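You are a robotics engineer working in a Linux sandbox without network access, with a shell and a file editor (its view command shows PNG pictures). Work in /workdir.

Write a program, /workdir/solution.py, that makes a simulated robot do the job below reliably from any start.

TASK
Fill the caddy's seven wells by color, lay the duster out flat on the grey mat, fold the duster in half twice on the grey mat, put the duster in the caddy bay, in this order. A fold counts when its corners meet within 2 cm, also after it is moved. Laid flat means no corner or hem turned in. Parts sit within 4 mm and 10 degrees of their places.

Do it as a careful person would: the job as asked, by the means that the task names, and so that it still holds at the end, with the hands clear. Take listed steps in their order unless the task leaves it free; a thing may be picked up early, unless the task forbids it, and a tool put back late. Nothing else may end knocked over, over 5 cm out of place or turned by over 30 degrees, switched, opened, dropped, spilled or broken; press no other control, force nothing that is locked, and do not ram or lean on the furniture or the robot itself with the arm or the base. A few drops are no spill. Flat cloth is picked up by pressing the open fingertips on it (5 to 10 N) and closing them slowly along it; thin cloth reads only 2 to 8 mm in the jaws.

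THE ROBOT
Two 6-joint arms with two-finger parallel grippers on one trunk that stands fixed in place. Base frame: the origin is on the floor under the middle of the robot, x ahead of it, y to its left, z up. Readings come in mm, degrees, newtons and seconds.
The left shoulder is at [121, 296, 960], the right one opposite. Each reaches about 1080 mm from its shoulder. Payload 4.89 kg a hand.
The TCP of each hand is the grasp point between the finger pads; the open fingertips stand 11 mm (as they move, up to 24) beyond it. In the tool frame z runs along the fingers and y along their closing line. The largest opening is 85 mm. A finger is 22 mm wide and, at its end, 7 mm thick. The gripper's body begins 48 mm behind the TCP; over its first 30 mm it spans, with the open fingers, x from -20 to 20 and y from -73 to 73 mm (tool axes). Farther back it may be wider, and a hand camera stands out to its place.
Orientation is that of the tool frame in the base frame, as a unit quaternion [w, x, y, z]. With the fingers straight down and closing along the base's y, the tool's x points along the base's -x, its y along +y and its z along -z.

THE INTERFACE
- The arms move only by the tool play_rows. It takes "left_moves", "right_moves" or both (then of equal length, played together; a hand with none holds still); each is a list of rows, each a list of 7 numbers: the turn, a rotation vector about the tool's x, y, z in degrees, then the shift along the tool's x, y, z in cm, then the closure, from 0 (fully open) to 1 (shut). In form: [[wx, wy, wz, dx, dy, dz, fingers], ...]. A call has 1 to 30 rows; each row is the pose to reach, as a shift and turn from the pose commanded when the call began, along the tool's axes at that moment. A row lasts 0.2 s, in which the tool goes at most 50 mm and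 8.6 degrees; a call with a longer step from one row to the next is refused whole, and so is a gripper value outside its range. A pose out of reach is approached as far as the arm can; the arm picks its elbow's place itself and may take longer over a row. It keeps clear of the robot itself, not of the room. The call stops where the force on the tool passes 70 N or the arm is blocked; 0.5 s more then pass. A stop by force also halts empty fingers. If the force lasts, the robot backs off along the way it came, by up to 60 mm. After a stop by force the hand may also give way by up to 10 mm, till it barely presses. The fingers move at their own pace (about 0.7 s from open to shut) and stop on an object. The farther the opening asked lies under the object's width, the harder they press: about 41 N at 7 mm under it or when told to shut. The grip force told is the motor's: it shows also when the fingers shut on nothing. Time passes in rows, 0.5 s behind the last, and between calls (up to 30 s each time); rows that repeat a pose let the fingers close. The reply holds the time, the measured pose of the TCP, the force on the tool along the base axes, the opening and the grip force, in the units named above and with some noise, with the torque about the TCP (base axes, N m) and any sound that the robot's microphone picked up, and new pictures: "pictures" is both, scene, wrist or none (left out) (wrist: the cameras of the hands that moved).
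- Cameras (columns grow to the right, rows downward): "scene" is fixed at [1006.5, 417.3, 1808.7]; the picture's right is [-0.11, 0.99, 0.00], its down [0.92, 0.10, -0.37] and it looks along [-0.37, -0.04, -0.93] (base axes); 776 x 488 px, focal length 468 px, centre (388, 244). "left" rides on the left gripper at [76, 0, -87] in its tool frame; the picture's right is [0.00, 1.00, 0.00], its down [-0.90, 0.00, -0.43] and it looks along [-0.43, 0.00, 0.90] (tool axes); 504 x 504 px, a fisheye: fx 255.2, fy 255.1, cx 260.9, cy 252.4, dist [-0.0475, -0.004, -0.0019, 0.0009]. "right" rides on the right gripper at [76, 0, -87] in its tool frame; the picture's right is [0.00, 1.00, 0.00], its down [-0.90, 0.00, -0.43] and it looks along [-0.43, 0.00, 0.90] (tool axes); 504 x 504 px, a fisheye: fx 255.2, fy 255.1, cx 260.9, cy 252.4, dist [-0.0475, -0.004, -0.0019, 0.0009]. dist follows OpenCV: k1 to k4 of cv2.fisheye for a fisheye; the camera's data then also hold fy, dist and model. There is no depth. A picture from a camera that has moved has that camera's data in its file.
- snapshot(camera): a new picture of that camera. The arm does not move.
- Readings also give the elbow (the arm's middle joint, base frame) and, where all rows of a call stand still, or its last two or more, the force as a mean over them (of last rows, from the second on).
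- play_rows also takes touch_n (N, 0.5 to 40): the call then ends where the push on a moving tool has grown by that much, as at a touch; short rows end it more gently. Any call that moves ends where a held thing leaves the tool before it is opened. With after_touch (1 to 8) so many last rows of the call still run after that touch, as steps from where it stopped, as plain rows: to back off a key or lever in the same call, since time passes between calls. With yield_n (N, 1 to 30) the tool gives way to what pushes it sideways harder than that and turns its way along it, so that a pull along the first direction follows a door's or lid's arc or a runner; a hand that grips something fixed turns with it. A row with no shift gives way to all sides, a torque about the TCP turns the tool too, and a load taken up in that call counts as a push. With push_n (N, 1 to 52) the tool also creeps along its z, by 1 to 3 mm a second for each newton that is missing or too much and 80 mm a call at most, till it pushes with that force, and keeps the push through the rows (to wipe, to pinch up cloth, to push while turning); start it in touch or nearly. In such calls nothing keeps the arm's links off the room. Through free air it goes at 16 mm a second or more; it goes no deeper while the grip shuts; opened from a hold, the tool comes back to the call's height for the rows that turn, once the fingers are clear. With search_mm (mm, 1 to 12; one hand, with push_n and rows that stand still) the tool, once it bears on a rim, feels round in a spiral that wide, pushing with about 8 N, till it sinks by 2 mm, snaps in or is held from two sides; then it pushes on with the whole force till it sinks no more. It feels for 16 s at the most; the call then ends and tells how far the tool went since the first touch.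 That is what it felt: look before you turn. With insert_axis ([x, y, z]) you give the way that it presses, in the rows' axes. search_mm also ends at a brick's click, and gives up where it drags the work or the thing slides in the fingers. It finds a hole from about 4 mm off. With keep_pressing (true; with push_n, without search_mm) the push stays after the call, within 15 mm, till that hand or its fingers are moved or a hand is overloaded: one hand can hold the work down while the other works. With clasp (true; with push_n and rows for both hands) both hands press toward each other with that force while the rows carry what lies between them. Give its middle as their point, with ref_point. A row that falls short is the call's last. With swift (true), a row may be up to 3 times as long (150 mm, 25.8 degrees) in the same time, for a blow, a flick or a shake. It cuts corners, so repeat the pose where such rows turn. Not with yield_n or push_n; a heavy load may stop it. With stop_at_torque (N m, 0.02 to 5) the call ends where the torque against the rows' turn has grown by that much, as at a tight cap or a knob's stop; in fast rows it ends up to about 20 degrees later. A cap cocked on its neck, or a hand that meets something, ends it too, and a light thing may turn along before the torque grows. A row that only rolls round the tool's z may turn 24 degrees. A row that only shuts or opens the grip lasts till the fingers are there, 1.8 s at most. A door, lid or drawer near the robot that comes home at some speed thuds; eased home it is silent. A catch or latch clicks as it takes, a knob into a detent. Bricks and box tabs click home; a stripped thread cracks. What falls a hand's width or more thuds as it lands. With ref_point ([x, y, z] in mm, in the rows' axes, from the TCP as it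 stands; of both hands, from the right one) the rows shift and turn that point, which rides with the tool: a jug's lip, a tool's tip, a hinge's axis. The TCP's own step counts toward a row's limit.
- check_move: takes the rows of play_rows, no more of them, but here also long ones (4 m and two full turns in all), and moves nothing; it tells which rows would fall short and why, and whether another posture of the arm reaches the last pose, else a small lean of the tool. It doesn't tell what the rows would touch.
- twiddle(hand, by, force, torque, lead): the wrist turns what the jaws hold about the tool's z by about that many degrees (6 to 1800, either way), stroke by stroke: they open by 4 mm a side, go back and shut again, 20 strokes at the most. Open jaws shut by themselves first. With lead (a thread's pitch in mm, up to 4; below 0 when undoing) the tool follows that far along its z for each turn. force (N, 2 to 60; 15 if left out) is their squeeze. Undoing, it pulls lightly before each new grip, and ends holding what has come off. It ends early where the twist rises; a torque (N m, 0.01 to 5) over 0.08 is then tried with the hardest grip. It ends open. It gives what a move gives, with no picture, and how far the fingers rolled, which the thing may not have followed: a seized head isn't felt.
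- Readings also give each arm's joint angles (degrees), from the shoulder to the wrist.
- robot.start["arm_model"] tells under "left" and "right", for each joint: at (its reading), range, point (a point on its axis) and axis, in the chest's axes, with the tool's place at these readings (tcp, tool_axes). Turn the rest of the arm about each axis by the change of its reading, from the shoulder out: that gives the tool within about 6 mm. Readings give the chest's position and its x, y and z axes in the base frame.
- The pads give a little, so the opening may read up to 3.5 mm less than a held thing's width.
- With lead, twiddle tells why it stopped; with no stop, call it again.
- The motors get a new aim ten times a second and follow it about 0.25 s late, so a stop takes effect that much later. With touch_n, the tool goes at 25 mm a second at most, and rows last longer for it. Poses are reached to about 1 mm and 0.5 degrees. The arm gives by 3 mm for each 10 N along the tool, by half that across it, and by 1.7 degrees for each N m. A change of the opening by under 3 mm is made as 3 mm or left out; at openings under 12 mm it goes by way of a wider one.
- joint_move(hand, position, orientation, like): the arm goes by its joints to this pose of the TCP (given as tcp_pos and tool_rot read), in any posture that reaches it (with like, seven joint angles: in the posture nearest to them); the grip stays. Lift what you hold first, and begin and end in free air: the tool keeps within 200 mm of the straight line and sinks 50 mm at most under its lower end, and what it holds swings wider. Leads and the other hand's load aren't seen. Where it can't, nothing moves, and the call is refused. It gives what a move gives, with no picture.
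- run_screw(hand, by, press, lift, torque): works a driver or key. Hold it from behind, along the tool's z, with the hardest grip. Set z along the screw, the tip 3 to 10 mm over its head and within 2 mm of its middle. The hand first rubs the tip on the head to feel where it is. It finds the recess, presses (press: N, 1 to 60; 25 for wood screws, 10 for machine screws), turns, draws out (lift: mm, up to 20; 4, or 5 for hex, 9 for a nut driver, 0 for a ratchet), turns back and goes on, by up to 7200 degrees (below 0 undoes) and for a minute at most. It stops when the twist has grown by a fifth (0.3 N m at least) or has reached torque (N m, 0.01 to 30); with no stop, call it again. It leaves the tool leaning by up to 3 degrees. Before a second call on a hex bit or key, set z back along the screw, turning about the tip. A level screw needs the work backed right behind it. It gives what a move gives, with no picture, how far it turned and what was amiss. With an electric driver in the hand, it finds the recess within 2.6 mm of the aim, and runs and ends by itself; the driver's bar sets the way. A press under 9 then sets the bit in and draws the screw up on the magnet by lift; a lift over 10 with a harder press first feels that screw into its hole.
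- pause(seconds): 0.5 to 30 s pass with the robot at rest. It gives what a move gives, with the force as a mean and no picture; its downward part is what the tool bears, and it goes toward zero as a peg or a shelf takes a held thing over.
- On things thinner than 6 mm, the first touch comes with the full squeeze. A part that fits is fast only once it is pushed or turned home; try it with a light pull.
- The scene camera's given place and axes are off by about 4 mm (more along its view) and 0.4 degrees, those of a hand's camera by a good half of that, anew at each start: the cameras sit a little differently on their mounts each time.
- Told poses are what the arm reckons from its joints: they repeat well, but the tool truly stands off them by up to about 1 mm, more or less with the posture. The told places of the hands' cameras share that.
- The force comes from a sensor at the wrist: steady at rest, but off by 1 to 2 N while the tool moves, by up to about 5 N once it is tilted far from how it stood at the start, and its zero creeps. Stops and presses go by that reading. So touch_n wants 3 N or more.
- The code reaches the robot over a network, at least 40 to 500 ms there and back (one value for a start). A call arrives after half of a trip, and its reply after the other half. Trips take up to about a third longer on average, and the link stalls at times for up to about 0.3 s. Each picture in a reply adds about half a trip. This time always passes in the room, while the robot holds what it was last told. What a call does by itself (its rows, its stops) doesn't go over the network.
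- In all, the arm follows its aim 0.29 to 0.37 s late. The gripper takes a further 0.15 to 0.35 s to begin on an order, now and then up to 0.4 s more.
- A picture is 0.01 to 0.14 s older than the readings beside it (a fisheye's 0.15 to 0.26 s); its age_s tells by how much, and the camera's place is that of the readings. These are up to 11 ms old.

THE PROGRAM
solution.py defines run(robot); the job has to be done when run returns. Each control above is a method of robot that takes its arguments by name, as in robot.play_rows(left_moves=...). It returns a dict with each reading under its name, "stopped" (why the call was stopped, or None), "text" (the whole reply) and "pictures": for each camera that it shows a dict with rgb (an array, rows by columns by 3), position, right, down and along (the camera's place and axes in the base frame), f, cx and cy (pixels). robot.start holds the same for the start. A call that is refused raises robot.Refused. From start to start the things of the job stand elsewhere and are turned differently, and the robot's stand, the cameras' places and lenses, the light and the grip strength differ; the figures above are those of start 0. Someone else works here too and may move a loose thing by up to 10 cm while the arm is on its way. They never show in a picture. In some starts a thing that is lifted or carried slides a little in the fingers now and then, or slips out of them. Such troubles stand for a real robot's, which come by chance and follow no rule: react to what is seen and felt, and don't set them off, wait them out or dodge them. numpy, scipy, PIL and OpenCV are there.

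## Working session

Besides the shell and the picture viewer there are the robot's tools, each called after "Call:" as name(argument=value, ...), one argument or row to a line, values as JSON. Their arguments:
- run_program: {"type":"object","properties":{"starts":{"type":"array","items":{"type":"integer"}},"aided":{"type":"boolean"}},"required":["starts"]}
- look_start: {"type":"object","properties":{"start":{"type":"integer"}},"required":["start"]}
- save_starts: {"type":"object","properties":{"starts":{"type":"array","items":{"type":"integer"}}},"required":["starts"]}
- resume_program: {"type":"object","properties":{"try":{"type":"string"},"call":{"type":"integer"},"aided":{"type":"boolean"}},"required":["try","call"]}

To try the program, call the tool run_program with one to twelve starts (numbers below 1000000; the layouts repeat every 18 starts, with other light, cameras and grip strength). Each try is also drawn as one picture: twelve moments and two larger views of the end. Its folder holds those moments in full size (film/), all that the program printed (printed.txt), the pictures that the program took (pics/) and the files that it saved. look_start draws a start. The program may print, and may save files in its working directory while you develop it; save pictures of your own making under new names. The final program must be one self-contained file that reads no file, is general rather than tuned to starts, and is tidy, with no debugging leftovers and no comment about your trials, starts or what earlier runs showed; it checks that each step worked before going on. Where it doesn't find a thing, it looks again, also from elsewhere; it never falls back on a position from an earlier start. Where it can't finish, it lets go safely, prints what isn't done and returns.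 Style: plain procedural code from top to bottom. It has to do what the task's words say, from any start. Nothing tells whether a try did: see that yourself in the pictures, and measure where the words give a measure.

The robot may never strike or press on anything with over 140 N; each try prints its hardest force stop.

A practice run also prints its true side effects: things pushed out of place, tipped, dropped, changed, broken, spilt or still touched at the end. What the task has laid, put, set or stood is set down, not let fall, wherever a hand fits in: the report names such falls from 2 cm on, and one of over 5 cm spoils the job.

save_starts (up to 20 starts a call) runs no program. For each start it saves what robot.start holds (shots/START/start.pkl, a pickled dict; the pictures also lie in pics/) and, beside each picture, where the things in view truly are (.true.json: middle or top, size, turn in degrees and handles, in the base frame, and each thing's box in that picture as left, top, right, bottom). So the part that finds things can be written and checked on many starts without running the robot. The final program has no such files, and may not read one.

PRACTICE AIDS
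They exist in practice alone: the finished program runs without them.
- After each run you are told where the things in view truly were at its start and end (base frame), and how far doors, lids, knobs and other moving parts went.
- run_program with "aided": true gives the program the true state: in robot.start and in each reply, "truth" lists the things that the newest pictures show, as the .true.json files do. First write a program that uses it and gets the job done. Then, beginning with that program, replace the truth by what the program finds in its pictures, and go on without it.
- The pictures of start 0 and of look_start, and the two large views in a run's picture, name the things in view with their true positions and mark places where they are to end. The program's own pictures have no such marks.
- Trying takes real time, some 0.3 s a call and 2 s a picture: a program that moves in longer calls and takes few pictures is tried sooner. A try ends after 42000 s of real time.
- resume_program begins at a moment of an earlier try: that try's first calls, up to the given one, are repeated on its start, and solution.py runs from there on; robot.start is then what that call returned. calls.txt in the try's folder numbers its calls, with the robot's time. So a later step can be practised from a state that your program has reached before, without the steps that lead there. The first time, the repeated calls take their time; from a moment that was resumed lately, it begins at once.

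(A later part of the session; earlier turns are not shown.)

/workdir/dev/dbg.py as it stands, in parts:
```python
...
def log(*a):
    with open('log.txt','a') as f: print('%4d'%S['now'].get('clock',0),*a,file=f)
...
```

```bash
cd /workdir/dev; cat core.py kin.py see.py bench.py dbg.py
```

```text
import itertools

import cv2
import numpy as np
from scipy import ndimage
from scipy.optimize import least_squares, linear_sum_assignment
from scipy.spatial.transform import Rotation

HANDS = ('left', 'right')
UP = np.array([0.0, 0.0, 1.0])
LENS = np.array([76.0, 0.0, -87.0])        # hand camera, tool frame
TABLE, MAT_TOP = 720.0, 722.0
MAT_HALF = np.array([200.0, 220.0])
WALLS = np.array([715.0, 345.0])           # at the bench's end and behind it, from the mat's middle
ARM_RADIUS = 65.0
HAND_BULK = np.array([[85.0, 0.0, -92.0], [0.0, 62.0, -58.0], [0.0, -62.0, -58.0]])

S = {}                                     # robot, newest readings and what has been found


class Trouble(Exception):
    """A step that can't be finished."""


# ---------------------------------------------------------------- geometry

def unit(v):
    v = np.asarray(v, float)
    return v / (np.linalg.norm(v) + 1e-12)


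def dist(a, b):
    return np.linalg.norm(np.asarray(a)[..., :2] - np.asarray(b)[..., :2], axis=-1)


def at(xy, z):
    return np.array([xy[0], xy[1], z], float)


def heading(deg):
    return np.array([np.cos(np.radians(deg)), np.sin(np.radians(deg))])


def bearing(v):
    return float(np.degrees(np.arctan2(v[1], v[0])))


def wrap(deg):
    return (deg + 180.0) % 360.0 - 180.0


def axes(deg):
    """Rows: the x and y directions of a frame turned by `deg`."""
    return np.array([heading(deg), heading(deg + 90.0)])


def turn(axis, deg):
    x, y, z = unit(axis)
    K = np.array([[0.0, -z, y], [z, 0.0, -x], [-y, x, 0.0]])
    return np.eye(3) + np.sin(np.radians(deg)) * K + (1.0 - np.cos(np.radians(deg))) * K @ K


def tool_rot(yaw, tilt=0.0):
    """Fingers down, camera behind them as seen along `yaw`, fingertips swung forward by `tilt`."""
    return turn(UP, yaw) @ turn([0, 1, 0], 180.0 - tilt)


def reach_rot(yaw, tilt):
    """Fingertips swung toward `yaw` by `tilt`, with the camera above them."""
    return tool_rot(yaw + 180.0, -tilt)


# ---------------------------------------------------------------- readings and moves, in the bench's frame

def to_bench(p):
    return S['bench'] @ (np.asarray(p, float) - S['origin'])


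def note(reply):
    S['now'].update({k: v for k, v in reply.items() if k != 'pictures'})
    return reply


def pose(hand):
    w, x, y, z = S['now'][hand + '_tool_rot']
    return to_bench(S['now'][hand + '_tcp_pos']), S['bench'] @ Rotation.from_quat([x, y, z, w]).as_matrix()


def width(hand):
    return S['now'][hand + '_grip_width']


def force(hand):
    return S['bench'] @ S['now'][hand + '_force']


def closure(opening):
    return float(np.clip(1.0 - opening / 85.0, 0.0, 1.0))


def finger_length(opening):
    """How far the fingertips stand beyond the TCP."""
    return float(np.interp(opening, [0, 20, 42, 60, 85], [23.5, 23.3, 21.8, 18.5, 10.7]))


def sample(hand, stops, speed):
    """Poses and openings, one for each row, along straight legs through `stops` (place, rotation, opening, rows)."""
    p, R = pose(hand)
    w = S['opening'][hand]
    rows = []
    for stop in stops:
        q, Q, v, n = (old if new is None else new for old, new in zip((p, R, w, 1), (*stop, None, None, None)))
        spin = Rotation.from_matrix(R.T @ Q).as_rotvec()
        n = int(np.ceil(max(n, np.linalg.norm(q - p) / (0.2 * speed), np.degrees(np.linalg.norm(spin)) / 8.0)))
        rows += [(p + t * (q - p), R @ Rotation.from_rotvec(t * spin).as_matrix(), w + t * (v - w)) for t in np.arange(1, n + 1) / n]
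        p, R, w = q, Q, v
    return rows


def play(tracks, **options):
    """Plays the rows of one or both hands; tells whether they all ran."""
    n = max(len(track) for track in tracks.values())
    for first in range(0, n, 30):
        moves = {}
        for hand, track in tracks.items():
            p, R = pose(hand)
            rows = (track + [track[-1]] * n)[first:min(first + 30, n)]
            moves[hand + '_moves'] = [[*np.degrees(Rotation.from_matrix(R.T @ Q).as_rotvec()).tolist(), *(R.T @ (q - p) / 10).tolist(), closure(w)]
                                      for q, Q, w in rows]
            S['opening'][hand] = rows[-1][2]
        reply = note(S['robot'].play_rows(**moves, **options))
        if reply['stopped'] or 'short by' in reply['text']:
            if not options: log('SHORT', (reply['stopped'] or '')[:70], [l[-130:] for l in reply['text'].split('\n') if 'short by' in l]) #DBG
            return False
    return True


def move(hand, *stops, speed=220.0, **options):
    return play({hand: sample(hand, stops, speed)}, **options)


def placed(pic):
    """A picture with its camera's place and axes in the bench's frame."""
    return {**pic, 'position': to_bench(pic['position']), **{k: S['bench'] @ pic[k] for k in ('right', 'down', 'along')}}


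def snap(camera):
    pic = placed(note(S['robot'].snapshot(camera=camera))['pictures'][camera])
    pic['position'] = pic['position'] + S['lens_shift'][camera] @ [pic['right'], pic['down'], pic['along']]
    return pic


def begin(robot):
    S.update(robot=robot, now=dict(robot.start), origin=np.zeros(3), bench=np.eye(3), arms=read_arms(robot.start))
    S['opening'] = {hand: width(hand) for hand in HANDS}
    S['lens_shift'] = {camera: np.zeros(3) for camera in (*HANDS, 'scene')}


def read_arms(start):
    """Link lengths of both arms, from the arm model."""
    arms = {}
    for hand, model in start['arm_model'].items():
        pts = np.array(model['point']) + start['chest position']
        n = np.array(model['axis'][1])
        flat = lambda v: np.linalg.norm(v - (v @ n) * n)
        along = np.array(model['axis'][5])
        tool_z = np.array(model['axis'][6])
        wrist = pts[5] + ((pts[6] - pts[5]) @ along) * along
        arms[hand] = dict(base=pts[0], side=(wrist - pts[0]) @ n, upper=flat(pts[3] - pts[1]), fore=flat(pts[4] - pts[3]),
                          neck=flat(wrist - pts[4]), hand=abs((np.array(model['tcp']) + start['chest position'] - wrist) @ tool_z))
    return arms


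def posture(hand, p, R):
    """Spare reach (mm), roll of the last joint (degrees) and the arm's joints as points, elbow up."""
    arm = S['arms'][hand]
    base = to_bench(arm['base'])
    wrist = p - arm['hand'] * R[:, 2]
    d = wrist - base
    phi = np.arctan2(d[1], d[0]) - np.arcsin(np.clip(arm['side'] / np.hypot(d[0], d[1]), -1, 1))
    out, n = np.array([np.cos(phi), np.sin(phi), 0.0]), np.array([-np.sin(phi), np.cos(phi), 0.0])
    u = unit(np.cross(R[:, 2], n))
    e = wrist - arm['neck'] * u - base
    r, h = e @ out, e[2]
    span = np.hypot(r, h)
    a, b = arm['upper'], arm['fore']
    rise = np.arctan2(h, r) + np.arccos(np.clip((a * a + span * span - b * b) / (2 * a * span), -1, 1))
    elbow = base + a * (np.cos(rise) * out + np.sin(rise) * UP)
    roll = np.degrees(np.arctan2(R[:, 1] @ -u, R[:, 0] @ -u))
    return a + b - span, roll, [base, elbow, base + r * out + h * UP, wrist - arm['neck'] * u, wrist, p]


def travel(hand, p, R, opening=None, speed=240.0):
    """To a pose through free air, round the arm's own shoulder, rolling the way that the last joint allows."""
    p0, R0 = pose(hand)
    r0, r1 = posture(hand, p0, R0)[1], posture(hand, p, R)[1]
    outward = lambda q, z: at(q - S['arms'][hand]['hand'] * z - shoulder(hand), 0.0)
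    nearest = min(380.0, *(np.linalg.norm(outward(q, Q[:, 2])) for q, Q in ((p0, R0), (p, R))))
    n = int(max(abs(r1 - r0) / 24.0, dist(p, p0) / 144.0)) + 1
    stops = []
    for t in np.arange(1, n) / n:
        q, z = p0 + t * (p - p0), unit(R0[:, 2] + t * (R[:, 2] - R0[:, 2]))
        q += max(nearest - np.linalg.norm(outward(q, z)), 0.0) * unit(outward(q, z))
        y = unit(np.cross(z, [1.0, 0.0, 0.0]))
        Q = np.column_stack([np.cross(y, z), y, z])
        stops.append((q, Q @ turn(UP, posture(hand, q, Q)[1] - r0 - t * (r1 - r0)), opening))
    return move(hand, *stops, (p, R, opening), speed=speed)


def margin(hand, p, R):
    """How far (mm) a pose stays from the arm's limits and from the walls."""
    spare, roll, joints = posture(hand, p, R)
    arm = np.array(joints[1:5])[:, :2] + ARM_RADIUS
    bulk = (p + HAND_BULK @ R.T)[:, :2] + 22.0
    return min(spare - 6.0, 2.0 * (169.0 - abs(roll)), np.min(WALLS - arm), np.min(WALLS - bulk))


def shoulder(hand):
    return to_bench(S['arms'][hand]['base'])


def park(hand, wider=0.0):
    """Draws a hand back from the bench, out of the other's way and of the scene camera's view."""
    yaw = wider + (130.0 if hand == 'left' else 90.0)
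    p = at(shoulder(hand)[:2] + 420.0 * heading(yaw), 1050.0)
    if np.linalg.norm(pose(hand)[0] - p) > 20.0:
        travel(hand, p, tool_rot(yaw))


def look(hand):
    move(hand, (None, None, None, 1))
    return snap(hand)


def look_from(hand, spot, height, opening=None):
    """A picture of the hand's camera from about this place, the camera above the fingers."""
    ahead = bearing(spot[:2] - shoulder(hand)[:2])
    side = 1.0 if posture(hand, *pose(hand))[1] > -90.0 else -1.0
    options = []
    for short in (0.0, 60.0, 120.0, 200.0):
        for tilt in (12.0, 24.0):
            for yaw in ahead + np.arange(-90.0, 91.0, 10.0):
                R = reach_rot(yaw, tilt)
                p = at(spot[:2] - (0.25 * (height - TABLE) + short) * heading(yaw), height) - R @ LENS
                roll = posture(hand, p, R)[1]
                if margin(hand, p, R) > 0:
                    options.append((short + tilt + abs(yaw - ahead) / 3 + 40 * (roll * side < 0), p, R))
    if not options:
        raise Trouble('a place on the bench is out of sight')
    travel(hand, *min(options, key=lambda o: o[0])[1:], opening)
    return look(hand)


def project(pic, points):
    """Pixels of points given in the base frame."""
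    d = np.asarray(points, float) - pic['position']
    x, y, z = d @ pic['right'], d @ pic['down'], d @ pic['along']
    if pic.get('model') == 'fisheye':
        r = np.hypot(x, y) + 1e-9
        t = np.arctan2(r, z)
        k = np.polyval([*pic['dist'][::-1], 1.0], t * t) * t / r
        k = np.where(t < 1.08, k, 1e3)
    else:
        k = 1.0 / np.maximum(z, 1e-3)
    return np.stack([pic['cx'] + pic['f'] * k * x, pic['cy'] + pic.get('fy', pic['f']) * k * y], -1)


def colours(pic, xy, z):
    """What the picture shows at a grid of places at height z; NaN out of view."""
    uv = project(pic, np.dstack([xy, np.broadcast_to(z, xy.shape[:2])])).astype(np.float32)
    return cv2.remap(pic['rgb'].astype(np.float32), uv[..., 0], uv[..., 1], cv2.INTER_LINEAR, borderValue=(np.nan,) * 3)


def tone(rgb):
    return np.log(rgb + 25.0)


def fit_ring(pic, centre, z, radius, slack=3.0):
    """Centre, radius and edge share of the round edge nearest to a guess."""
    centre = np.array(centre[:2], float)
    rays = heading(np.arange(0, 360, 5.0)).T
    for reach in (slack, 1.5):
        radii = radius + np.arange(-reach - 0.5, reach + 0.6, 0.125)
        patch = np.nan_to_num(np.sqrt(colours(pic, centre + rays[:, None] * radii[None, :, None], z)))
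        edge = np.linalg.norm(patch[:, 8:] - patch[:, :-8], axis=2)
        edge = cv2.GaussianBlur(edge, (7, 1), 1.5)
        found, strength = radii[4:-4][edge.argmax(1)], edge.max(1)
        A = np.column_stack([rays, np.ones(len(rays))])
        trust = np.minimum(strength / 1.0, 1.0)
        fit = np.array([0.0, 0.0, np.median(found)])
        for scale in (reach, 1.0, 0.5, 0.3, 0.3, 0.3):
            w = trust / (1 + ((A @ fit - found) / scale) ** 2) + 1e-6
            fit = np.linalg.lstsq(A * w[:, None], found * w, rcond=None)[0]
        centre, radius = centre + fit[:2], fit[2]
    return centre, radius, float(np.mean((abs(A @ fit - found) < 0.6) & (strength > 0.25)))


def plan_grid(centre, half, step, yaw=0.0):
    """Places of a top view's pixels: columns along the frame's x, rows along its y."""
    xs, ys = (np.arange(-round(h / step), round(h / step) + 1) * step for h in half)
    return np.asarray(centre[:2], float) + np.dstack(np.meshgrid(xs, ys)) @ axes(yaw)


def contrast(image, blur):
    """Light and dark against the surroundings, from -1 to 1; 0 out of view."""
    grey = tone(image.mean(2))
    seen = np.isfinite(grey).astype(np.float32)
    grey = np.nan_to_num(grey)
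    around = cv2.GaussianBlur(grey, (0, 0), blur) / (cv2.GaussianBlur(seen, (0, 0), blur) + 1e-6)
    return (np.tanh((grey - around) / 0.15) * seen).astype(np.float32)


def best_match(field, grid, pattern, yaws):
    """Score, place and turn at which a pattern fits a top view best."""
    side = int(np.hypot(*pattern.shape)) // 2
    middle = (np.array(pattern.shape[::-1]) - 1) / 2
    best = (-1.0, None, None)
    for yaw in yaws:
        A = axes(yaw).T
        turned = cv2.warpAffine(pattern, np.column_stack([A, side - A @ middle]), (2 * side + 1, 2 * side + 1))
        score = cv2.filter2D(field, -1, turned, borderType=cv2.BORDER_CONSTANT) / np.sum(pattern ** 2)
        spot = np.unravel_index(score.argmax(), score.shape)
        best = max(best, (float(score[spot]), grid[spot], float(yaw)), key=lambda b: b[0])
    return best


def mat_edges(pic, centre, yaw, slack):
    """Points on the mat's outline near a guess of it, with the outward direction there."""
    along = np.linspace(-0.9, 0.9, 30)
    sides = np.array([[1.0, 0.0], [0.0, 1.0], [-1.0, 0.0], [0.0, -1.0]])
    spots = np.concatenate([(side + along[:, None] * side[::-1]) * MAT_HALF for side in sides]) @ axes(yaw) + centre
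    outward = np.repeat(sides, len(along), axis=0)
    steps = np.arange(-slack - 3, slack + 3.1, 0.5)
    strip = colours(pic, spots[:, None] + (outward @ axes(yaw))[:, None] * steps[None, :, None], MAT_TOP).mean(2)
    rise = cv2.GaussianBlur(np.nan_to_num(strip[:, 12:] - strip[:, :-12]), (9, 1), 2.0)
    good = (rise.max(1) > 25) & np.isfinite(strip).all(1)
    return (spots + outward @ axes(yaw) * steps[6:-6][rise.argmax(1)][:, None])[good], outward[good]


def fit_mat(pic, centre, yaw):
    """The mat's middle, turn and apparent scale from its outline, and the share of the outline that fits."""
    for slack in (14.0, 6.0):
        points, outward = mat_edges(pic, centre, yaw, slack)
        if len(points) < 20:
            return centre, yaw, 1.0, 0.0
        miss = lambda v: np.sum((points - v[:2]) @ axes(v[2]).T * outward, 1) - abs(outward) @ MAT_HALF * v[3]
        fit = least_squares(miss, [*centre, yaw, 1.0], loss='cauchy', f_scale=1.5).x
        centre, yaw = fit[:2], fit[2]
    return centre, yaw, fit[3], np.sum(abs(miss(fit)) < 2.5) / 120


def find_mat(pic):
    grid = plan_grid((750.0, 150.0), (600.0, 800.0), 6.0)
    drawn = np.where((abs(plan_grid((0, 0), MAT_HALF + 36, 6.0)) < MAT_HALF).all(2), 60.0, 160.0)
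    _, centre, yaw = best_match(contrast(colours(pic, grid, MAT_TOP), 3.0), grid, contrast(drawn[..., None], 3.0), np.arange(0, 180, 3))
    return fit_mat(pic, centre, yaw if heading(yaw + 90.0) @ centre > 0 else yaw - 180.0)


def without_hand(pic):
    """A hand camera's picture with the rows that show the fingers blanked."""
    rgb = pic['rgb'].astype(np.float32)
    rgb[int(pic['cy']) + 14:] = np.nan
    return {**pic, 'rgb': rgb}


def true_up(hand, pic):
    """Corrects the hand camera's sideways place by the seam between the shut fingers: a dark line with like pads on both sides."""
    p, R = pose(hand)
    across, along = np.meshgrid(np.arange(-12.5, 12.5, 0.1), np.arange(-2.0, 16.0))
    points = p + np.dstack([np.full_like(across, 11.0), across, along]) @ R.T
    profile = ndimage.gaussian_filter1d(tone(colours(pic, points[..., :2], points[..., 2])).mean((0, 2)), 3.0)
    around = np.lib.stride_tricks.sliding_window_view(profile, 141)
    dip = np.minimum(around[:, 45], around[:, 95]) - around[:, 70] - abs(around - around[:, ::-1]).mean(1)
    if dip.max() > 0.1:
        S['lens_shift'][hand][0] -= across[0, 70 + dip.argmax()]
    log('true_up', hand, dip.max().round(2), S['lens_shift'][hand][0].round(1)) #DBG


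def colour_gap(a, b, shade=0.4):
    """Difference of two tones, in which light and shade count by this share only."""
    d = a - b
    return np.linalg.norm(d - (1.0 - shade) * d.mean(-1, keepdims=True), axis=-1)


# ---------------------------------------------------------------- the job

def shift_scene_camera(shift):
    scene = placed(S['robot'].start['pictures']['scene'])
    S['lens_shift']['scene'] += np.array([scene[k] for k in ('right', 'down', 'along')]) @ shift


def find_bench():
    """Sets the bench's frame on the mat, finds the caddy roughly and chooses the hand that leads."""
    for camera in ('scene', 'scene', *HANDS):
        pic = snap(camera)
        centre, yaw, scale, fitting = find_mat(pic)
        if fitting > 0.3:
            break
    else:
        raise Trouble('the mat is not to be seen')
    log('mat', fitting) #DBG
    if camera == 'scene':
        shift_scene_camera((pic['position'] - at(centre, MAT_TOP)) * (1.0 / scale - 1.0))
    S.update(origin=at(centre, 0.0), bench=turn(UP, -yaw))
    S['caddy'] = find_caddy(placed(S['robot'].start['pictures']['scene']), (0.0, 50.0), (750.0, 330.0))[1:]
    S['oblique'] = dist(shoulder('right'), (0.0, 0.0)) > 1000.0
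    S['lead'] = 'left' if S['oblique'] else 'right'


def feel_edge(hand, y):
    """Where a light touch finds the bench's edge, which is expected at `y`."""
    R, start = tool_rot(90.0), np.array([150.0, y - 22.0, TABLE - 9.0 + finger_length(0.0)])
    travel(hand, start + 110.0 * UP, R, 0.0)
    move(hand, (start + [0.0, -12.0, 15.0],), (start + [0.0, -12.0, 0.0],), (start, None, None, 2))
    touched = not move(hand, (start + [0.0, 24.0, 0.0], None, None, 22), touch_n=4.0)
    felt = fingertips(hand)[1] + 11.0
    log('felt', touched, round(felt - EDGE, 1), round(y - EDGE, 1), force(hand).round(1)) #DBG
    move(hand, (start, None, None, 2), (start + 150.0 * UP,))
    return felt if touched else y


def true_bench(hand):
    """Moves the bench's frame, and the scene camera's place with it, to where the hand sees the mat and feels the bench's edge."""
    centre, _, _, fitting = fit_mat(without_hand(look_from(hand, np.array([0.0, -40.0]), 1100.0, 0.0)), np.zeros(2), 0.0)
    x, y = centre * (fitting > 0.35)
    shift = np.array([x, feel_edge(hand, EDGE + y) - EDGE, 0.0])
    shift_scene_camera(shift)
    S.update(origin=S['origin'] + shift @ S['bench'], caddy=(S['caddy'][0] - shift[:2], S['caddy'][1]))
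    dbg_bench() #DBG



import time
T0=time.time()
def log(*a):
    with open('log.txt','a') as f: print('%4d'%S['now'].get('clock',0),*a,file=f)
def tr(name):
    return [x for x in S['now'].get('truth') or [] if x['name'] in name]
def dbg_part(xy,R):
    T=[to_bench(x['centre'])[:2] for x in tr(('paint pot','wax stick'))]
    if T:
        d=xy-min(T,key=lambda t:dist(t,xy)); log('  seen-true along,left',(axes(bearing(R[:,2]))@d).round(1))
def dbg_parts():
    if 'truth' not in S['now']: return
    S['now'].update(truth=S['robot'].snapshot(camera='scene').get('truth'))
    log('  parts',[(int(x['size'][0]),to_bench(x['centre']).round().astype(int).tolist(),x['tilt']) for x in tr(('paint pot','wax stick'))])
DROP=[]
def dbg_drop(hand,k):
    if k not in DROP: return False
    DROP.remove(k); p,R=pose(hand)
    move(hand,(p,turn(at(heading(bearing(R[:,2])+30+S['now']['clock']*37%120),0),-34 if k<3 else -20)@R)); move(hand,(None,None,width(hand)+8,1),(None,None,None,4)); move(hand,(p,R,0.0)); return True
np.set_printoptions(precision=2,suppress=True,linewidth=170,legacy='1.25')
def dbg_cloth(tag,cam=None):
    if 'truth' not in S['now']: return
    if cam: note(S['robot'].snapshot(camera=cam))
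    d=tr(('duster',))
    if not d: return log(tag,'unseen')
    d=d[0]; C=np.array([to_bench(c) for c in d['own_corners']]); C[:,2]-=722
    G=np.linalg.norm(C[:,None]-C,axis=2); pairs=min(max(G[0,1],G[2,3]),max(G[0,3],G[1,2]))
    log('TRUE',tag,' '.join('(%d,%d,%d)'%tuple(c.round()) for c in C),'top',d['top_z']-722,'open',d['lies_open'],'pairs %d all %d'%(pairs,G.max()),'w',width('left'),width('right'))
MATS=[{'top': [582.0, 547.0, 722.0], 'yaw': -45.0}, {'top': [798.0, 25.0, 722.0], 'yaw': -90.0}, {'top': [582.0, 547.0, 722.0], 'yaw': -45.0}, {'top': [798.0, 25.0, 722.0], 'yaw': -90.0}, {'top': [582.0, 547.0, 722.0], 'yaw': -45.0}, {'top': [582.0, 547.0, 722.0], 'yaw': -45.0}, {'top': [798.0, -25.0, 722.0], 'yaw': -90.0}, {'top': [798.0, -25.0, 722.0], 'yaw': -90.0}, {'top': [582.0, 547.0, 722.0], 'yaw': -45.0}, {'top': [798.0, -125.0, 722.0], 'yaw': -90.0}, {'top': [798.0, 25.0, 722.0], 'yaw': -90.0}, {'top': [582.0, 547.0, 722.0], 'yaw': -45.0}, {'top': [798.0, -25.0, 722.0], 'yaw': -90.0}, {'top': [582.0, 547.0, 722.0], 'yaw': -45.0}, {'top': [798.0, -25.0, 722.0], 'yaw': -90.0}, {'top': [798.0, -25.0, 722.0], 'yaw': -90.0}, {'top': [798.0, 25.0, 722.0], 'yaw': -90.0}, {'top': [582.0, 547.0, 722.0], 'yaw': -45.0}]
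def dbg_begin(robot,start=None):
    begin(robot)
    for h in HANDS: S['opening'][h]=width(h) if width(h)>8 else 0.0
    m=MATS[start%18] if start is not None else [x for x in note(robot.snapshot(camera='scene'))['truth'] if x['name']=='grey mat'][0]
    S['origin']=at(m['top'],0); S['bench']=turn(UP,-m['yaw'])
    S['oblique']=dist(shoulder('right'),(0,0))>1000.
    S['lead']='left' if S['oblique'] else 'right'
    S['caddy']=np.array([508.,42.]),0.
V={}
def dbg_diff(tag,cam):
    note(S['robot'].snapshot(camera=cam)); d=tr(('duster',))
    if not d: return log(tag,'unseen')
    C=np.array([to_bench(c) for c in d[0]['own_corners']])
    log(tag,'span01 %d span32 %d'%(dist(C[0],C[1]),dist(C[3],C[2])),(C[3]-C[0]).round(),(C[2]-C[1]).round(),'w',width('left'),width('right'))
def dbg_bench():
    if 'truth' not in S['now']: return
    m=[x for x in S['robot'].start['truth'] if x['name']=='grey mat'][0]
    log('# bench',to_bench(m['top'])[:2].round(1),round(wrap(m['yaw']+np.degrees(np.arctan2(S['bench'][1,0],S['bench'][0,0]))),2))
SAVED=[]
def dbg_save(tag,ring,pic=None):
    import pickle
    d=tr(('duster',))
    SAVED.append((S['now']['clock'],tag,ring,np.array([to_bench(c) for c in d[0]['own_corners']]) if d else None,S['origin'],S['bench'],dict(S['lens_shift']),pic and {**pic,'rgb':np.nan_to_num(pic['rgb']).astype(np.uint8)}))
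    pickle.dump(SAVED,open('rings.pkl','wb'))
```

```bash
cd /workdir/dev; ls ../runs | tail -14; for s in 234 239 242 245; do echo == $s; cat ../runs/160_*$s*/log.txt | grep -v "gathered\|  corner\|ironed \[" | cut -c1-190; done; cat t77.py; cat t79.py
```

```text
159_start232
159_start233
160_start234
160_start235
160_start236
160_start237
160_start238
160_start239
160_start240
160_start241
160_start242
160_start243
160_start244
160_start245
== 234
   0 mat 0.9833333333333333
   8 true_up right 0.68 1.8
  16 true_up left 0.89 2.2
  16 WELLS
  16   parts [(39, [219, 228, 746], 0), (39, [382, 228, 746], 0), (39, [237, 113, 746], 0), (19, [264, 287, 745], 0), (19, [300, 141, 745], 0), (19, [221, 304, 745], 0), (19, [366, 87, 745],
  33 felt True 3.6 8.0 [-0.1 -1.3 -0.4]
  36 # bench [-1.2  1.1] -0.36
  41 TRUE survey (244,-111,-1) (285,-192,-1) (343,32,0) (248,38,0) top 51.0 open 0.35 pairs 95 all 233 w 0.0 0.0
  41 drag [250.29  36.41] -89 (251.09402398835417, 70.0)
  83 TRUE survey (5,-192,1) (175,-140,1) (81,131,1) (-164,2,1) top 42.0 open 0.74 pairs 276 all 367 w 44.8 0.0
  83 lay 2.4 [ 175. -141.] [ 79. 130.] [-1. -0.] True
 120   taut 262.0 2.5 2.5
 177 TRUE survey (182,-156,3) (-99,-182,1) (-153,84,5) (134,133,1) top 11.0 open 0.99 pairs 291 all 411 w 84.8 85.1
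 177 flat? 0.98 [298. 299. 295. 289.] [2.2 9.7 2.6 9.9] 5.9
 184 #i9
 211 #i9
 232 TRUE survey (182,-155,3) (-98,-184,1) (-151,89,4) (140,139,1) top 10.0 open 1.0 pairs 295 all 413 w 84.8 84.8
 232 flat? 0.987 [298. 299. 298. 288.] [1.7 3.6 2.7 8.7] 4.8
 232 lay 5.1 [ 182. -153.] [138. 138.] [-1. -0.] True
 273   taut 262.0 2.0 2.5
 330 TRUE survey (-108,-190,2) (173,-136,12) (122,147,1) (-164,83,11) top 12.0 open 0.98 pairs 287 all 407 w 85.1 85.1
 330 flat? 0.976 [303. 296. 289. 289.] [14.2  5.   3.1  7.9] 9.9
 336 #i14
 359 TRUE survey (-107,-191,2) (181,-142,13) (122,145,1) (-163,84,11) top 13.0 open 0.98 pairs 292 all 412 w 85.1 85.1
 359 flat? 0.978 [302. 296. 290. 290.] [11.1  4.4  2.7  7.9] 7.4
 359 lay 5.8 [ 178. -141.] [121. 145.] [-1. -0.] True
 398   taut 261.0 2.0 2.5
 453 TRUE survey (181,-142,4) (-92,-181,1) (-163,87,10) (126,145,1) top 10.0 open 0.99 pairs 292 all 413 w 84.8 84.8
 453 flat? 0.987 [296. 299. 299. 290.] [ 4.6  2.7  0.7 12.6] 9.2
 458 #i12
 480 TRUE survey (176,-151,4) (-92,-190,1) (-168,74,10) (119,137,1) top 14.0 open 0.98 pairs 293 all 411 w 84.8 84.8
 480 flat? 0.974 [299. 299. 293. 287.] [ 5.   3.7  1.  11.3] 8.1
 480 lay 6.5 [ 175. -149.] [117. 137.] [-1. -0.] True
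 522   taut 261.0 2.5 2.0
 577 TRUE survey (-106,-194,1) (169,-134,15) (111,150,1) (-173,78,12) top 15.0 open 0.98 pairs 290 all 407 w 85.1 85.1
 577 flat? 0.975 [304. 294. 291. 290.] [18.1  3.6  2.5  8.6] 13.3
 584 #i18
 607 TRUE survey (-106,-194,1) (176,-137,15) (113,149,1) (-170,79,12) top 15.0 open 0.98 pairs 292 all 408 w 85.1 85.1
 607 flat? 0.977 [302. 293. 291. 292.] [13.7  3.3  2.9  8. ] 8.8
 607 lay 4.9 [ 172. -141.] [110. 149.] [-1. -0.] True
 651   taut 261.0 2.0 2.5
 703 TROUBLE the duster does not lie flat
 706 END 991.3531939983368
== 239
   0 mat 1.0
   7 true_up right 0.84 -0.2
  15 true_up left 0.79 -1.2
  15 WELLS
  15   parts [(39, [345, 164, 746], 0), (39, [347, 59, 746], 0), (39, [249, 134, 746], 0), (19, [375, 283, 745], 0), (19, [285, 213, 745], 0), (19, [202, 254, 745], 0), (19, [276, 31, 745], 
  33 felt True 3.0 2.1 [ 0.5 -0.5  0.3]
  35 # bench [2.4 0.6] -0.04
  40 TRUE survey (245,-175,-1) (310,-239,-1) (318,-14,-1) (209,-49,0) top 57.0 open 0.36 pairs 114 all 225 w 0.0 0.0
  40 drag [208.71 -50.32] -70 (227.95877374915756, 70.0)
  78 TRUE survey (-35,-219,1) (171,-156,2) (96,122,1) (-167,-1,1) top 42.0 open 0.8 pairs 288 all 372 w 45.1 0.0
  78 lay 2.7 [ 167. -156.] [ 92. 120.] [-1. -0.] True
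 111   taut 261.0 1.9 1.9
 164 TRUE survey (185,-154,5) (-94,-180,1) (-152,89,3) (133,133,1) top 14.0 open 0.98 pairs 289 all 416 w 85.1 85.1
 164 flat? 0.979 [291. 300. 300. 292.] [ 2.6  8.9  5.8 12.2] 11.1
 170 #i8
 195 #i12
 215 TRUE survey (185,-154,5) (-90,-181,1) (-151,92,3) (139,138,1) top 10.0 open 0.99 pairs 293 all 416 w 85.1 85.1
 215 flat? 0.984 [294. 300. 299. 291.] [ 2.5  2.7  4.1 13.2] 7.8
 215 lay 5.5 [ 180. -154.] [136. 137.] [-1. -0.] True
 249   taut 262.0 1.9 1.9
 300 TRUE survey (-102,-204,10) (168,-142,12) (128,141,1) (-159,79,11) top 13.0 open 0.99 pairs 288 all 415 w 85.1 84.7
 300 flat? 0.993 [300. 301. 295. 292.] [14.2  4.8  2.7  1.4] 9.6
 306 #i14
 327 TRUE survey (-103,-205,10) (180,-149,16) (130,139,1) (-157,79,11) top 16.0 open 1.0 pairs 292 all 415 w 85.1 84.7
 327 flat? 0.999 [300. 300. 295. 295.] [11.   3.8  3.5  0.9] 6.1
 327 lay 4.8 [ 175. -152.] [127. 137.] [-1. -0.] True
 361   taut 261.0 2.2 1.5
 381 SHORT stopped in row 2 (right hand): the held thing left the tool; the comma []
 396 SHORT stopped in row 2 (right hand): the held thing left the tool; the comma []
 414 TRUE survey (145,-190,1) (-138,-180,1) (-164,88,8) (124,107,1) top 17.0 open 0.98 pairs 289 all 416 w 85.1 85.1
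 414 flat? 0.978 [299. 299. 291. 291.] [ 3.6  5.4  1.7 15.4] 10.8
 420 #i15
 441 TRUE survey (136,-200,1) (-134,-197,1) (-172,76,11) (120,97,1) top 11.0 open 0.97 pairs 292 all 412 w 85.1 85.1
 441 flat? 0.977 [298. 303. 295. 281.] [2.5 5.7 5.5 6.7] 4.8
 450 close 0.958 [296.  299.1 292.3 278.7] [[135, -197], [119, 98], [-179, 76], [-143, -215]] off [-0.6  1.9]
 450 #b13
 457 TRUE survey (136,-200,1) (-134,-197,1) (-172,76,11) (120,97,1) top 11.0 open 0.97 pairs 292 all 412 w 0.0 85.1
 457 lay 6.6 [ 132. -198.] [117.  97.] [-1. -0.] True
 491   taut 261.0 1.9 1.9
 514 SHORT stopped in row 2 (right hand): the held thing left the tool; the comma []
 546 TRUE survey (-113,-198,9) (159,-142,13) (125,144,1) (-162,82,10) top 13.0 open 0.98 pairs 287 all 416 w 85.1 85.1
 546 flat? 0.982 [299. 298. 293. 292.] [17.3  4.2  3.6  0.9] 11.5
 551 #i17
 573 TRUE survey (-56,-241,8) (214,-180,12) (164,99,3) (-114,48,10) top 15.0 open 0.97 pairs 282 all 405 w 85.1 85.1
 573 flat? 0.965 [295. 298. 286. 295.] [ 3.4 15.8  2.9  4.3] 10.2
 573 lay 3.2 [ 216. -173.] [158. 101.] [-1. -0.] True
 612   taut 262.0 2.2 1.9
 662 TROUBLE the duster does not lie flat
 664 END 918.9779486656189
== 242
   0 mat 0.9833333333333333
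   7 true_up right 0.52 0.1
  15 true_up left 0.67 -0.3
  15 WELLS
  15   parts [(39, [311, 223, 746], 0), (39, [293, 132, 746], 0), (39, [228, 130, 746], 0), (19, [315, 58, 745], 0), (19, [238, 78, 745], 0), (19, [369, 263, 745], 0), (19, [274, 59, 745], 0
  32 felt True 4.9 3.3 [ 0.5 -1.3  0.2]
  34 # bench [1.3 1.6] -0.32
  39 TRUE survey (251,-186,-1) (309,-240,-1) (324,-24,-1) (247,-27,0) top 49.0 open 0.32 pairs 79 all 221 w 0.0 0.0
  39 drag [247.9  -30.69] -97 (249.89620219690164, 70.0)
  79 TRUE survey (-31,-219,1) (123,-143,16) (123,50,1) (-154,-5,1) top 34.0 open 0.67 pairs 247 all 309 w 45.2 0.0
  79 lay 6.0 [-173.   -3.] [ -32. -217.] [-1. -0.] False
 115   taut 246.0 2.3 2.0
 137 TRUE survey (-64,-183,2) (192,-149,1) (139,131,12) (-133,88,1) top 28.0 open 0.85 pairs 276 all 402 w 45.2 44.7
 137 lay 5.6 [ 190. -148.] [138. 124.] [-1. -0.] True
 174   taut 261.0 3.2 2.0
 227 TRUE survey (176,-131,3) (-102,-187,1) (-176,75,1) (108,153,1) top 21.0 open 0.98 pairs 292 all 407 w 85.3 85.3
 227 flat? 0.967 [294. 291. 299. 291.] [ 7.   3.   7.1 15.5] 10.0
 231 #i15
 251 TRUE survey (175,-132,3) (-92,-190,1) (-176,75,1) (107,151,1) top 10.0 open 0.98 pairs 291 all 407 w 85.3 85.3
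 251 flat? 0.969 [294. 291. 298. 292.] [ 6.8  3.1  6.6 13.6] 8.1
 251 lay 5.1 [ 172. -130.] [103. 148.] [-1. -0.] True
 284   taut 256.0 2.0 1.7
 334 TRUE survey (-119,-202,7) (157,-154,13) (126,122,17) (-156,71,11) top 17.0 open 0.97 pairs 277 all 406 w 85.3 85.3
 334 flat? 0.953 [291. 298. 289. 288.] [ 0.9 15.4 10.9  5.6] 9.6
 340 #i15
 367 #i10
 389 TRUE survey (-116,-205,7) (169,-162,16) (132,128,8) (-155,72,11) top 16.0 open 0.99 pairs 292 all 415 w 85.3 85.3
 389 flat? 0.97 [301. 292. 289. 291.] [11.1  5.3  4.2  2.7] 7.5
 389 lay 5.3 [ 162. -167.] [129. 126.] [-1. -0.] True
 420   taut 261.0 2.0 2.0
 473 TRUE survey (170,-175,1) (-105,-177,1) (-162,81,1) (132,120,1) top 18.0 open 0.98 pairs 296 all 418 w 85.3 85.3
 473 flat? 0.967 [301. 298. 288. 289.] [ 5.1  4.7  5.  13.1] 9.9
 478 #i13
 499 TRUE survey (164,-179,1) (-105,-188,1) (-162,80,1) (131,115,1) top 12.0 open 0.99 pairs 295 all 417 w 85.3 85.3
 499 flat? 0.976 [301. 300. 291. 288.] [ 4.5  5.9  7.4 11.6] 8.5
 499 lay 5.8 [ 161. -178.] [128. 114.] [-1. -0.] True
 535   taut 261.0 2.0 2.0
 556 SHORT stopped in row 2 (right hand): the held thing left the tool; the comma []
 587 TRUE survey (-105,-202,7) (163,-134,13) (117,145,11) (-166,80,12) top 13.0 open 0.99 pairs 288 all 412 w 85.3 85.3
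 587 flat? 0.981 [298. 295. 294. 293.] [15.7  6.5  2.1  0.3] 11.1
 593 #i15
 616 TRUE survey (-104,-203,7) (177,-142,16) (117,141,12) (-163,81,11) top 16.0 open 1.0 pairs 287 all 408 w 85.3 85.3
 616 flat? 0.987 [298. 294. 294. 298.] [11.9  6.7  1.8  0.3] 7.7
 616 lay 6.1 [ 171. -147.] [116. 140.] [-1. -0.] True
 651   taut 261.0 2.0 2.0
 703 TROUBLE the duster does not lie flat
 705 END 1034.0032789707184
== 245
   0 mat 0.925
   7 true_up right 0.81 -0.7
  14 true_up left 0.71 -1.6
  14 WELLS
  14   parts [(39, [300, 119, 746], 0), (39, [287, 197, 746], 0), (39, [378, 179, 746], 0), (19, [250, 101, 745], 0), (19, [469, 162, 745], 0), (19, [248, 54, 745], 0), (19, [361, 37, 745], 
  29 felt True -6.5 -3.6 [ 0.5 -0.9 -0.5]
  31 # bench [0.2 1.2] -0.24
  35 TRUE survey (225,-163,-1) (277,-240,-1) (311,-13,0) (209,-29,0) top 49.0 open 0.37 pairs 103 all 229 w 0.0 0.0
  35 drag [212.41 -32.43] -90 (228.80722506994115, 70.0)
  65 TRUE survey (49,-138,1) (154,-130,1) (46,99,1) (-158,0,1) top 39.0 open 0.59 pairs 226 all 337 w 44.8 0.0
  65 lay 4.8 [ 152. -130.] [ 40. 103.] [-1. -0.] True
 104   taut 255.0 2.0 2.0
 155 TRUE survey (182,-144,5) (-100,-174,0) (-166,80,8) (118,144,1) top 25.0 open 0.97 pairs 291 all 413 w 85.1 85.1
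 155 flat? 0.971 [295. 304. 294. 287.] [ 3.5  7.2  3.5 15.2] 10.1
 159 #i15
 179 TRUE survey (181,-145,5) (-95,-175,1) (-167,80,8) (118,144,1) top 15.0 open 0.98 pairs 292 all 414 w 85.1 84.8
 179 flat? 0.976 [295. 303. 295. 288.] [ 2.9  7.   2.9 18.8] 13.8
 179 lay 5.2 [ 179. -145.] [116. 141.] [-1. -0.] True
 209   taut 262.0 2.0 2.0
 260 TRUE survey (-103,-194,1) (167,-139,18) (125,139,1) (-161,78,11) top 18.0 open 0.97 pairs 281 all 404 w 84.8 85.1
 260 flat? 0.968 [301. 301. 293. 282.] [17.9  7.7  3.4  4. ] 13.2
 265 #i17
 284 TRUE survey (-103,-194,1) (179,-148,15) (125,138,1) (-161,78,11) top 15.0 open 0.99 pairs 291 all 408 w 85.1 85.1
 284 flat? 0.98 [303. 300. 294. 285.] [10.4  7.2  3.2  5.3] 7.0
 284 lay 5.4 [ 177. -147.] [121. 137.] [-1. -0.] True
 319   taut 260.0 2.0 2.3
 338 SHORT stopped in row 2 (right hand): the held thing left the tool; the comma []
 366 TRUE survey (181,-146,1) (-93,-182,1) (-158,81,7) (129,140,1) top 9.0 open 0.99 pairs 290 all 408 w 85.1 85.1
 366 flat? 0.988 [298. 295. 298. 296.] [ 6.4  4.5  2.7 14.6] 9.0
 371 #i14
 389 TRUE survey (152,-189,1) (-116,-231,-1) (-184,34,7) (104,97,1) top 10.0 open 0.99 pairs 289 all 403 w 85.1 84.8
 389 flat? 0.975 [297. 297. 294. 292.] [ 6.6  6.2  3.2 12.2] 8.6
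 389 lay 6.1 [ 152. -190.] [103.  96.] [-1. -0.] True
 422   taut 261.0 2.0 2.0
 454 SHORT stopped in row 2 (right hand): the held thing left the tool; the comma []
 470 TRUE survey (-118,-201,5) (156,-146,13) (122,132,1) (-165,88,11) top 13.0 open 1.0 pairs 290 all 410 w 84.8 85.1
 470 flat? 0.994 [291. 300. 301. 297.] [ 2.7 15.7  7.   1.5] 11.0
 474 #i15
 495 TRUE survey (-115,-204,6) (173,-154,15) (123,129,1) (-162,85,11) top 15.0 open 1.0 pairs 291 all 411 w 85.1 85.1
 495 flat? 0.995 [301. 298. 295. 296.] [11.5  7.3  1.3  0.4] 7.1
 495 lay 7.3 [ 169. -158.] [119. 128.] [-1. -0.] True
 515   GATHER CUT clock: 515.4 left_tcp_pos: [723.7, 553.7, 746.9] left_tool_rot: [0.003, -0.486, 0.874, 0.0] left_force: [0.2, -0.1, 3.5] left_mean force: [-0.02, -0.67, 7.92] left_torque: 
 529   taut 259.0 2.3 2.0
 580 TRUE survey (182,-144,1) (-93,-176,1) (-169,81,8) (119,147,1) top 15.0 open 0.99 pairs 295 all 417 w 85.1 85.1
 580 flat? 0.987 [300. 302. 295. 290.] [ 3.7  3.2  1.5 15.6] 11.4
 584 #i15
 604 TRUE survey (181,-145,1) (-90,-184,1) (-173,75,7) (117,146,1) top 15.0 open 0.99 pairs 297 all 416 w 85.1 85.1
 604 flat? 0.985 [301. 303. 292. 290.] [ 3.5  3.1  1.9 14.2] 9.8
 604 lay 7.3 [ 180. -145.] [115. 145.] [-1. -0.] True
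 634   taut 262.0 2.0 2.0
 679 TROUBLE the duster does not lie flat
 681 END 1020.2216091156006
# scene views of surveys: run:start:t0:t1
import sys
from lib import *
ims=[]; size=200
for a in sys.argv[1:]:
    r,s,t0,t1=map(int,a.split(':')); fake(s); L=open('/workdir/runs/%d_start%d/log.txt'%(r,s)).read().split('\n'); row=[]
    for i,l in enumerate(L):
        if 'TRUE survey' in l and t0<=int(l.split()[0])<=t1:
            t=int(l.split()[0]); g=plan_grid((30,-25),(260,260),520/size)[::-1]
            im=np.nan_to_num(colours(bpic(pic_at(r,s,t,'scene')),g,724.)).astype(np.uint8)[:size,:size].copy()
            px=lambda p:(int((p[0]+230)*size/520),int((235-p[1])*size/520))
            for k,c in enumerate(np.array(re.findall(r'\((-?\d+),(-?\d+),(-?\d+)\)',l),int)): cv2.putText(im,str(k),(px(c)[0]-4,px(c)[1]+4),0,0.4,(255,0,0),1)
            for m in L[i+1:i+12]:
                if 'TRUE survey' in m: break
                if ' corner ' in m: cv2.circle(im,px([float(v) for v in re.search(r'\[([^\]]*)\]',m)[1].split()]),6,(0,0,255),1)
            cv2.putText(im,'%d:%d'%(s,t),(2,12),0,0.4,(255,0,255),1); row.append(im)
    ims+=(row+[row[0]*0]*8)[:8]
cv2.imwrite('/workdir/my/a.png',np.vstack([np.hstack(ims[i:i+8]) for i in range(0,len(ims),8)])[...,::-1])
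# scene views of surveys: run:start:t0:t1
import sys
from lib import *
ims=[]; size=330
for a in sys.argv[1:]:
    r,s,t0,t1=map(int,a.split(':')); fake(s); L=open('/workdir/runs/%d_start%d/log.txt'%(r,s)).read().split('\n'); row=[]
    for i,l in enumerate(L):
        if 'TRUE survey' in l and t0<=int(l.split()[0])<=t1:
            t=int(l.split()[0]); g=plan_grid((10,-25),(215,215),430/size)[::-1]
            im=np.nan_to_num(colours(bpic(pic_at(r,s,t,'scene')),g,724.)).astype(np.uint8)[:size,:size].copy()
            px=lambda p:(int((p[0]+205)*size/430),int((190-p[1])*size/430))
            for k,c in enumerate(np.array(re.findall(r'\((-?\d+),(-?\d+),(-?\d+)\)',l),int)): cv2.circle(im,px(c),1,(255,0,0),-1)
            for m in L[i+1:i+12]:
                if 'TRUE survey' in m: break
                if ' corner ' in m: cv2.circle(im,px([float(v) for v in re.search(r'\[([^\]]*)\]',m)[1].split()]),6,(0,0,255),1)
            cv2.putText(im,'%d:%d'%(s,t),(2,12),0,0.4,(255,0,255),1); row.append(im)
    ims+=(row+[row[0]*0]*5)[:5]
cv2.imwrite('/workdir/my/a.png',np.vstack([np.hstack(ims[i:i+5]) for i in range(0,len(ims),5)])[...,::-1])
```

```bash
cd /workdir/dev; cat > t80.py <<'E'
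import glob,re,sys,numpy as np,collections
D={0,2,4,5,8,11,13,17}
tab=collections.defaultdict(list)
for r in range(int(sys.argv[1]),int(sys.argv[2])+1):
  for d in sorted(glob.glob('/workdir/runs/%d_start*'%r)):
    s=int(d.split('start')[1])
    try: L=open(d+'/log.txt').read().split('\n')
    except: continue
    prev=None; lay=None; n=0; held={}
    for i,l in enumerate(L):
        if 'TRUE survey' in l:
            C=np.array(re.findall(r'\((-?\d+),(-?\d+),(-?\d+)\)',l),float)
            if lay and lay[1] and 'flat?' in L[i+1] and len(held)==2 and n==0:
                n+=1
                for k in range(4):
                    sh=298-(np.linalg.norm((C[k]-C[k-1])[:2])+np.linalg.norm((C[k]-C[(k+1)%4])[:2]))/2
                    role=[h for h in held if held[h]==k] or ['free']
                    tab['DH'[s%18 not in D],lay[0],role[0],k%2].append('%d/%d'%(sh,C[k,2]))
            prev=C; lay=None; held={}
        elif re.match(r'\s*\d+ lay ',l): lay=(re.findall(r'\[[^\]]*\]',l)[2].replace('-0.',' 0.'),'True' in l); held={}
        elif '  corner ' in l and lay and prev is not None:
            c=np.array(re.search(r'\[([^\]]*)\]',l)[1].split(),float); held[l.split()[2]]=np.linalg.norm(prev[:,:2]-c,axis=1).argmin()
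for k in sorted(tab): print(k,' '.join(tab[k]))
E
python3 t80.py 148 160
```

```text
('D', '[-1.  0.]', 'free', 0) 13/5 11/7 3/3 5/7 3/5 0/8 14/4 10/9 19/1 5/5 3/6 7/1 4/4 12/1 41/5 17/5 3/4 3/4 25/4 9/10 26/7 7/7 10/6 1/2 3/5 6/1 2/1 4/7 10/1 3/6 10/1 8/2 3/6 5/1 11/2 15/4 10/3 12/5 10/3 8/5
('D', '[-1.  0.]', 'free', 1) 5/1 14/1 10/1 8/9 4/1 0/1 17/1 7/1 17/5 5/1 2/1 6/1 4/1 14/4 2/1 10/1 0/1 4/1 21/1 18/1 22/1 7/1 4/1 5/1 5/1 5/1 8/1 4/1 4/1 3/3 14/18 3/9 4/1 2/1 11/1 7/1 5/1 7/1 4/1 4/1
('D', '[-1.  0.]', 'left', 0) 21/5 12/1 21/12 12/6 8/1 15/6 17/11 20/5 8/4 16/1 10/1 13/10 12/1 13/10 11/0 33/1 14/11 9/2 19/9 12/8 23/11 11/5 16/5 16/3 14/1 21/8
('D', '[-1.  0.]', 'left', 1) 8/6 5/10 11/13 17/1 20/1 10/9 7/8 5/8 15/4 16/1 8/11 12/16 5/8 15/9
('D', '[-1.  0.]', 'right', 0) 8/5 6/7 10/1 10/7 15/1 11/9 11/11 5/3 22/6 9/8 9/8 16/1 6/8 12/1
('D', '[-1.  0.]', 'right', 1) 30/1 9/1 14/1 9/1 8/1 13/1 20/1 22/9 8/7 15/8 9/10 52/2 14/1 12/1 15/5 24/1 20/1 6/1 19/1 17/1 23/1 20/6 21/1 20/1 20/1 24/0
('H', '[ 0. -1.]', 'free', 0) 20/5 4/1 50/15 0/6 15/3 15/13 7/1 8/6 23/2 2/5 1/5 0/4 2/5 6/1 17/1 3/3 1/5
('H', '[ 0. -1.]', 'free', 1) 9/6 6/5 23/1 0/1 11/1 18/8 7/1 7/4 26/1 2/1 4/12 1/1 2/1 13/1 19/1 3/1 1/1
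('H', '[ 0. -1.]', 'left', 0) 10/2 9/8 21/1 7/3 17/-1 14/5 10/11 11/7 7/7 12/12 16/7 7/10 7/7
('H', '[ 0. -1.]', 'left', 1) 34/17 46/11 14/16 21/9
('H', '[ 0. -1.]', 'right', 0) 23/4 20/6 17/17 23/16
('H', '[ 0. -1.]', 'right', 1) 8/10 9/1 25/1 8/12 18/19 11/14 9/10 8/2 7/1 12/2 9/11 7/13 7/1
('H', '[0. 1.]', 'free', 0) 2/5 4/4 1/1 4/9 6/8 16/1 1/5 2/4 2/1 21/6 2/1 1/3 10/7 11/14 3/4 2/1 6/1 3/7 1/7 3/1 2/1 15/13 3/10 8/7 3/9 12/1 1/5 24/6 10/1 12/4 1/1
('H', '[0. 1.]', 'free', 1) 3/1 16/1 0/1 4/1 9/10 28/23 1/1 3/15 2/1 5/1 4/1 2/1 6/1 6/1 1/4 2/1 8/1 2/1 6/2 8/1 3/1 8/1 3/1 11/1 3/1 20/0 7/1 15/14 3/2 17/10 1/1
('H', '[0. 1.]', 'left', 0) 7/9 37/1 10/3 10/10 9/9 6/9 4/8 6/8 18/16 6/8 7/5 11/9 5/1 10/12 14/2 11/8 14/4 22/19 10/12 15/14 26/18 6/4
('H', '[0. 1.]', 'left', 1) 11/13 9/9 30/9 11/11 5/9 17/15 10/10 29/6 19/1
('H', '[0. 1.]', 'right', 0) 14/8 21/1 14/1 13/5 10/9 10/7 19/1 19/12 13/1
('H', '[0. 1.]', 'right', 1) 6/3 25/7 11/1 10/8 10/1 5/8 4/4 5/1 23/18 11/16 8/12 11/1 2/1 11/1 9/1 10/1 14/6 19/12 11/1 10/1 20/9 6/1
```

```bash
cd /workdir/dev; for r in $(seq 120 160); do o=$(python3 t80.py $r $r | grep "'D'" | grep "'right', 1"| cut -d')' -f2); o2=$(python3 t80.py $r $r | grep "'D'" | grep "'left', 0"| cut -d')' -f2); [ -n "$o" ] && echo $r $(stat -c %y ../runs/${r}_start* | head -1 | cut -c9-16) $o '  |  ' $o2; done; ls -lt --time-style=+%d_%H:%M old_cloth_*
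```

```text
136 03 07:54 7/5 25/1 6/4 7/6   |   8/8 23/2 7/10 7/8
137 03 07:54 21/1   |   15/4
145 03 08:29 22/1 21/1 9/1 19/1 17/1   |   15/5 15/10 9/8 13/1 11/5
152 03 09:19 30/1 9/1 14/1 9/1 8/1   |   21/5 12/1 21/12 12/6 8/1
153 03 09:54 13/1 20/1 22/9   |   15/6 17/11 20/5
154 03 11:21 8/7 15/8 9/10 52/2   |   8/4 16/1 10/1 13/10
155 03 12:24 14/1 12/1 15/5 24/1   |   12/1 13/10 11/0 33/1
156 03 12:53 20/1 6/1   |   14/11 9/2
157 03 13:27 19/1 17/1   |   19/9 12/8
159 03 14:39 23/1 20/6   |   23/11 11/5
160 03 20:22 21/1 20/1 20/1 24/0   |   16/5 16/3 14/1 21/8
-rw-r--r-- 1 agent agent 45607 03_20:03 old_cloth_15.txt
-rw-r--r-- 1 agent agent 44961 03_14:03 old_cloth_14.txt
-rw-r--r-- 1 agent agent 43645 03_12:32 old_cloth_13.txt
-rw-r--r-- 1 agent agent 40694 03_09:38 old_cloth_12.txt
-rw-r--r-- 1 agent agent 38304 03_08:09 old_cloth_11.txt
-rw-r--r-- 1 agent agent 37853 03_06:00 old_cloth_10.txt
-rw-r--r-- 1 agent agent 37787 03_01:49 old_cloth_9.txt
-rw-r--r-- 1 agent agent 35289 02_22:57 old_cloth_8.txt
-rw-r--r-- 1 agent agent 35276 02_10:32 old_cloth_7.txt
-rw-r--r-- 1 agent agent 30025 02_03:31 old_cloth_6.txt
-rw-r--r-- 1 agent agent 29462 02_02:35 old_cloth_5.txt
-rw-r--r-- 1 agent agent 29462 02_01:44 old_cloth_4.txt
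-rw-r--r-- 1 agent agent 27497 02_00:27 old_cloth_3.txt
-rw-r--r-- 1 agent agent 27194 01_23:33 old_cloth_2.txt
-rw-r--r-- 1 agent agent 27395 01_22:26 old_cloth_1.txt
```

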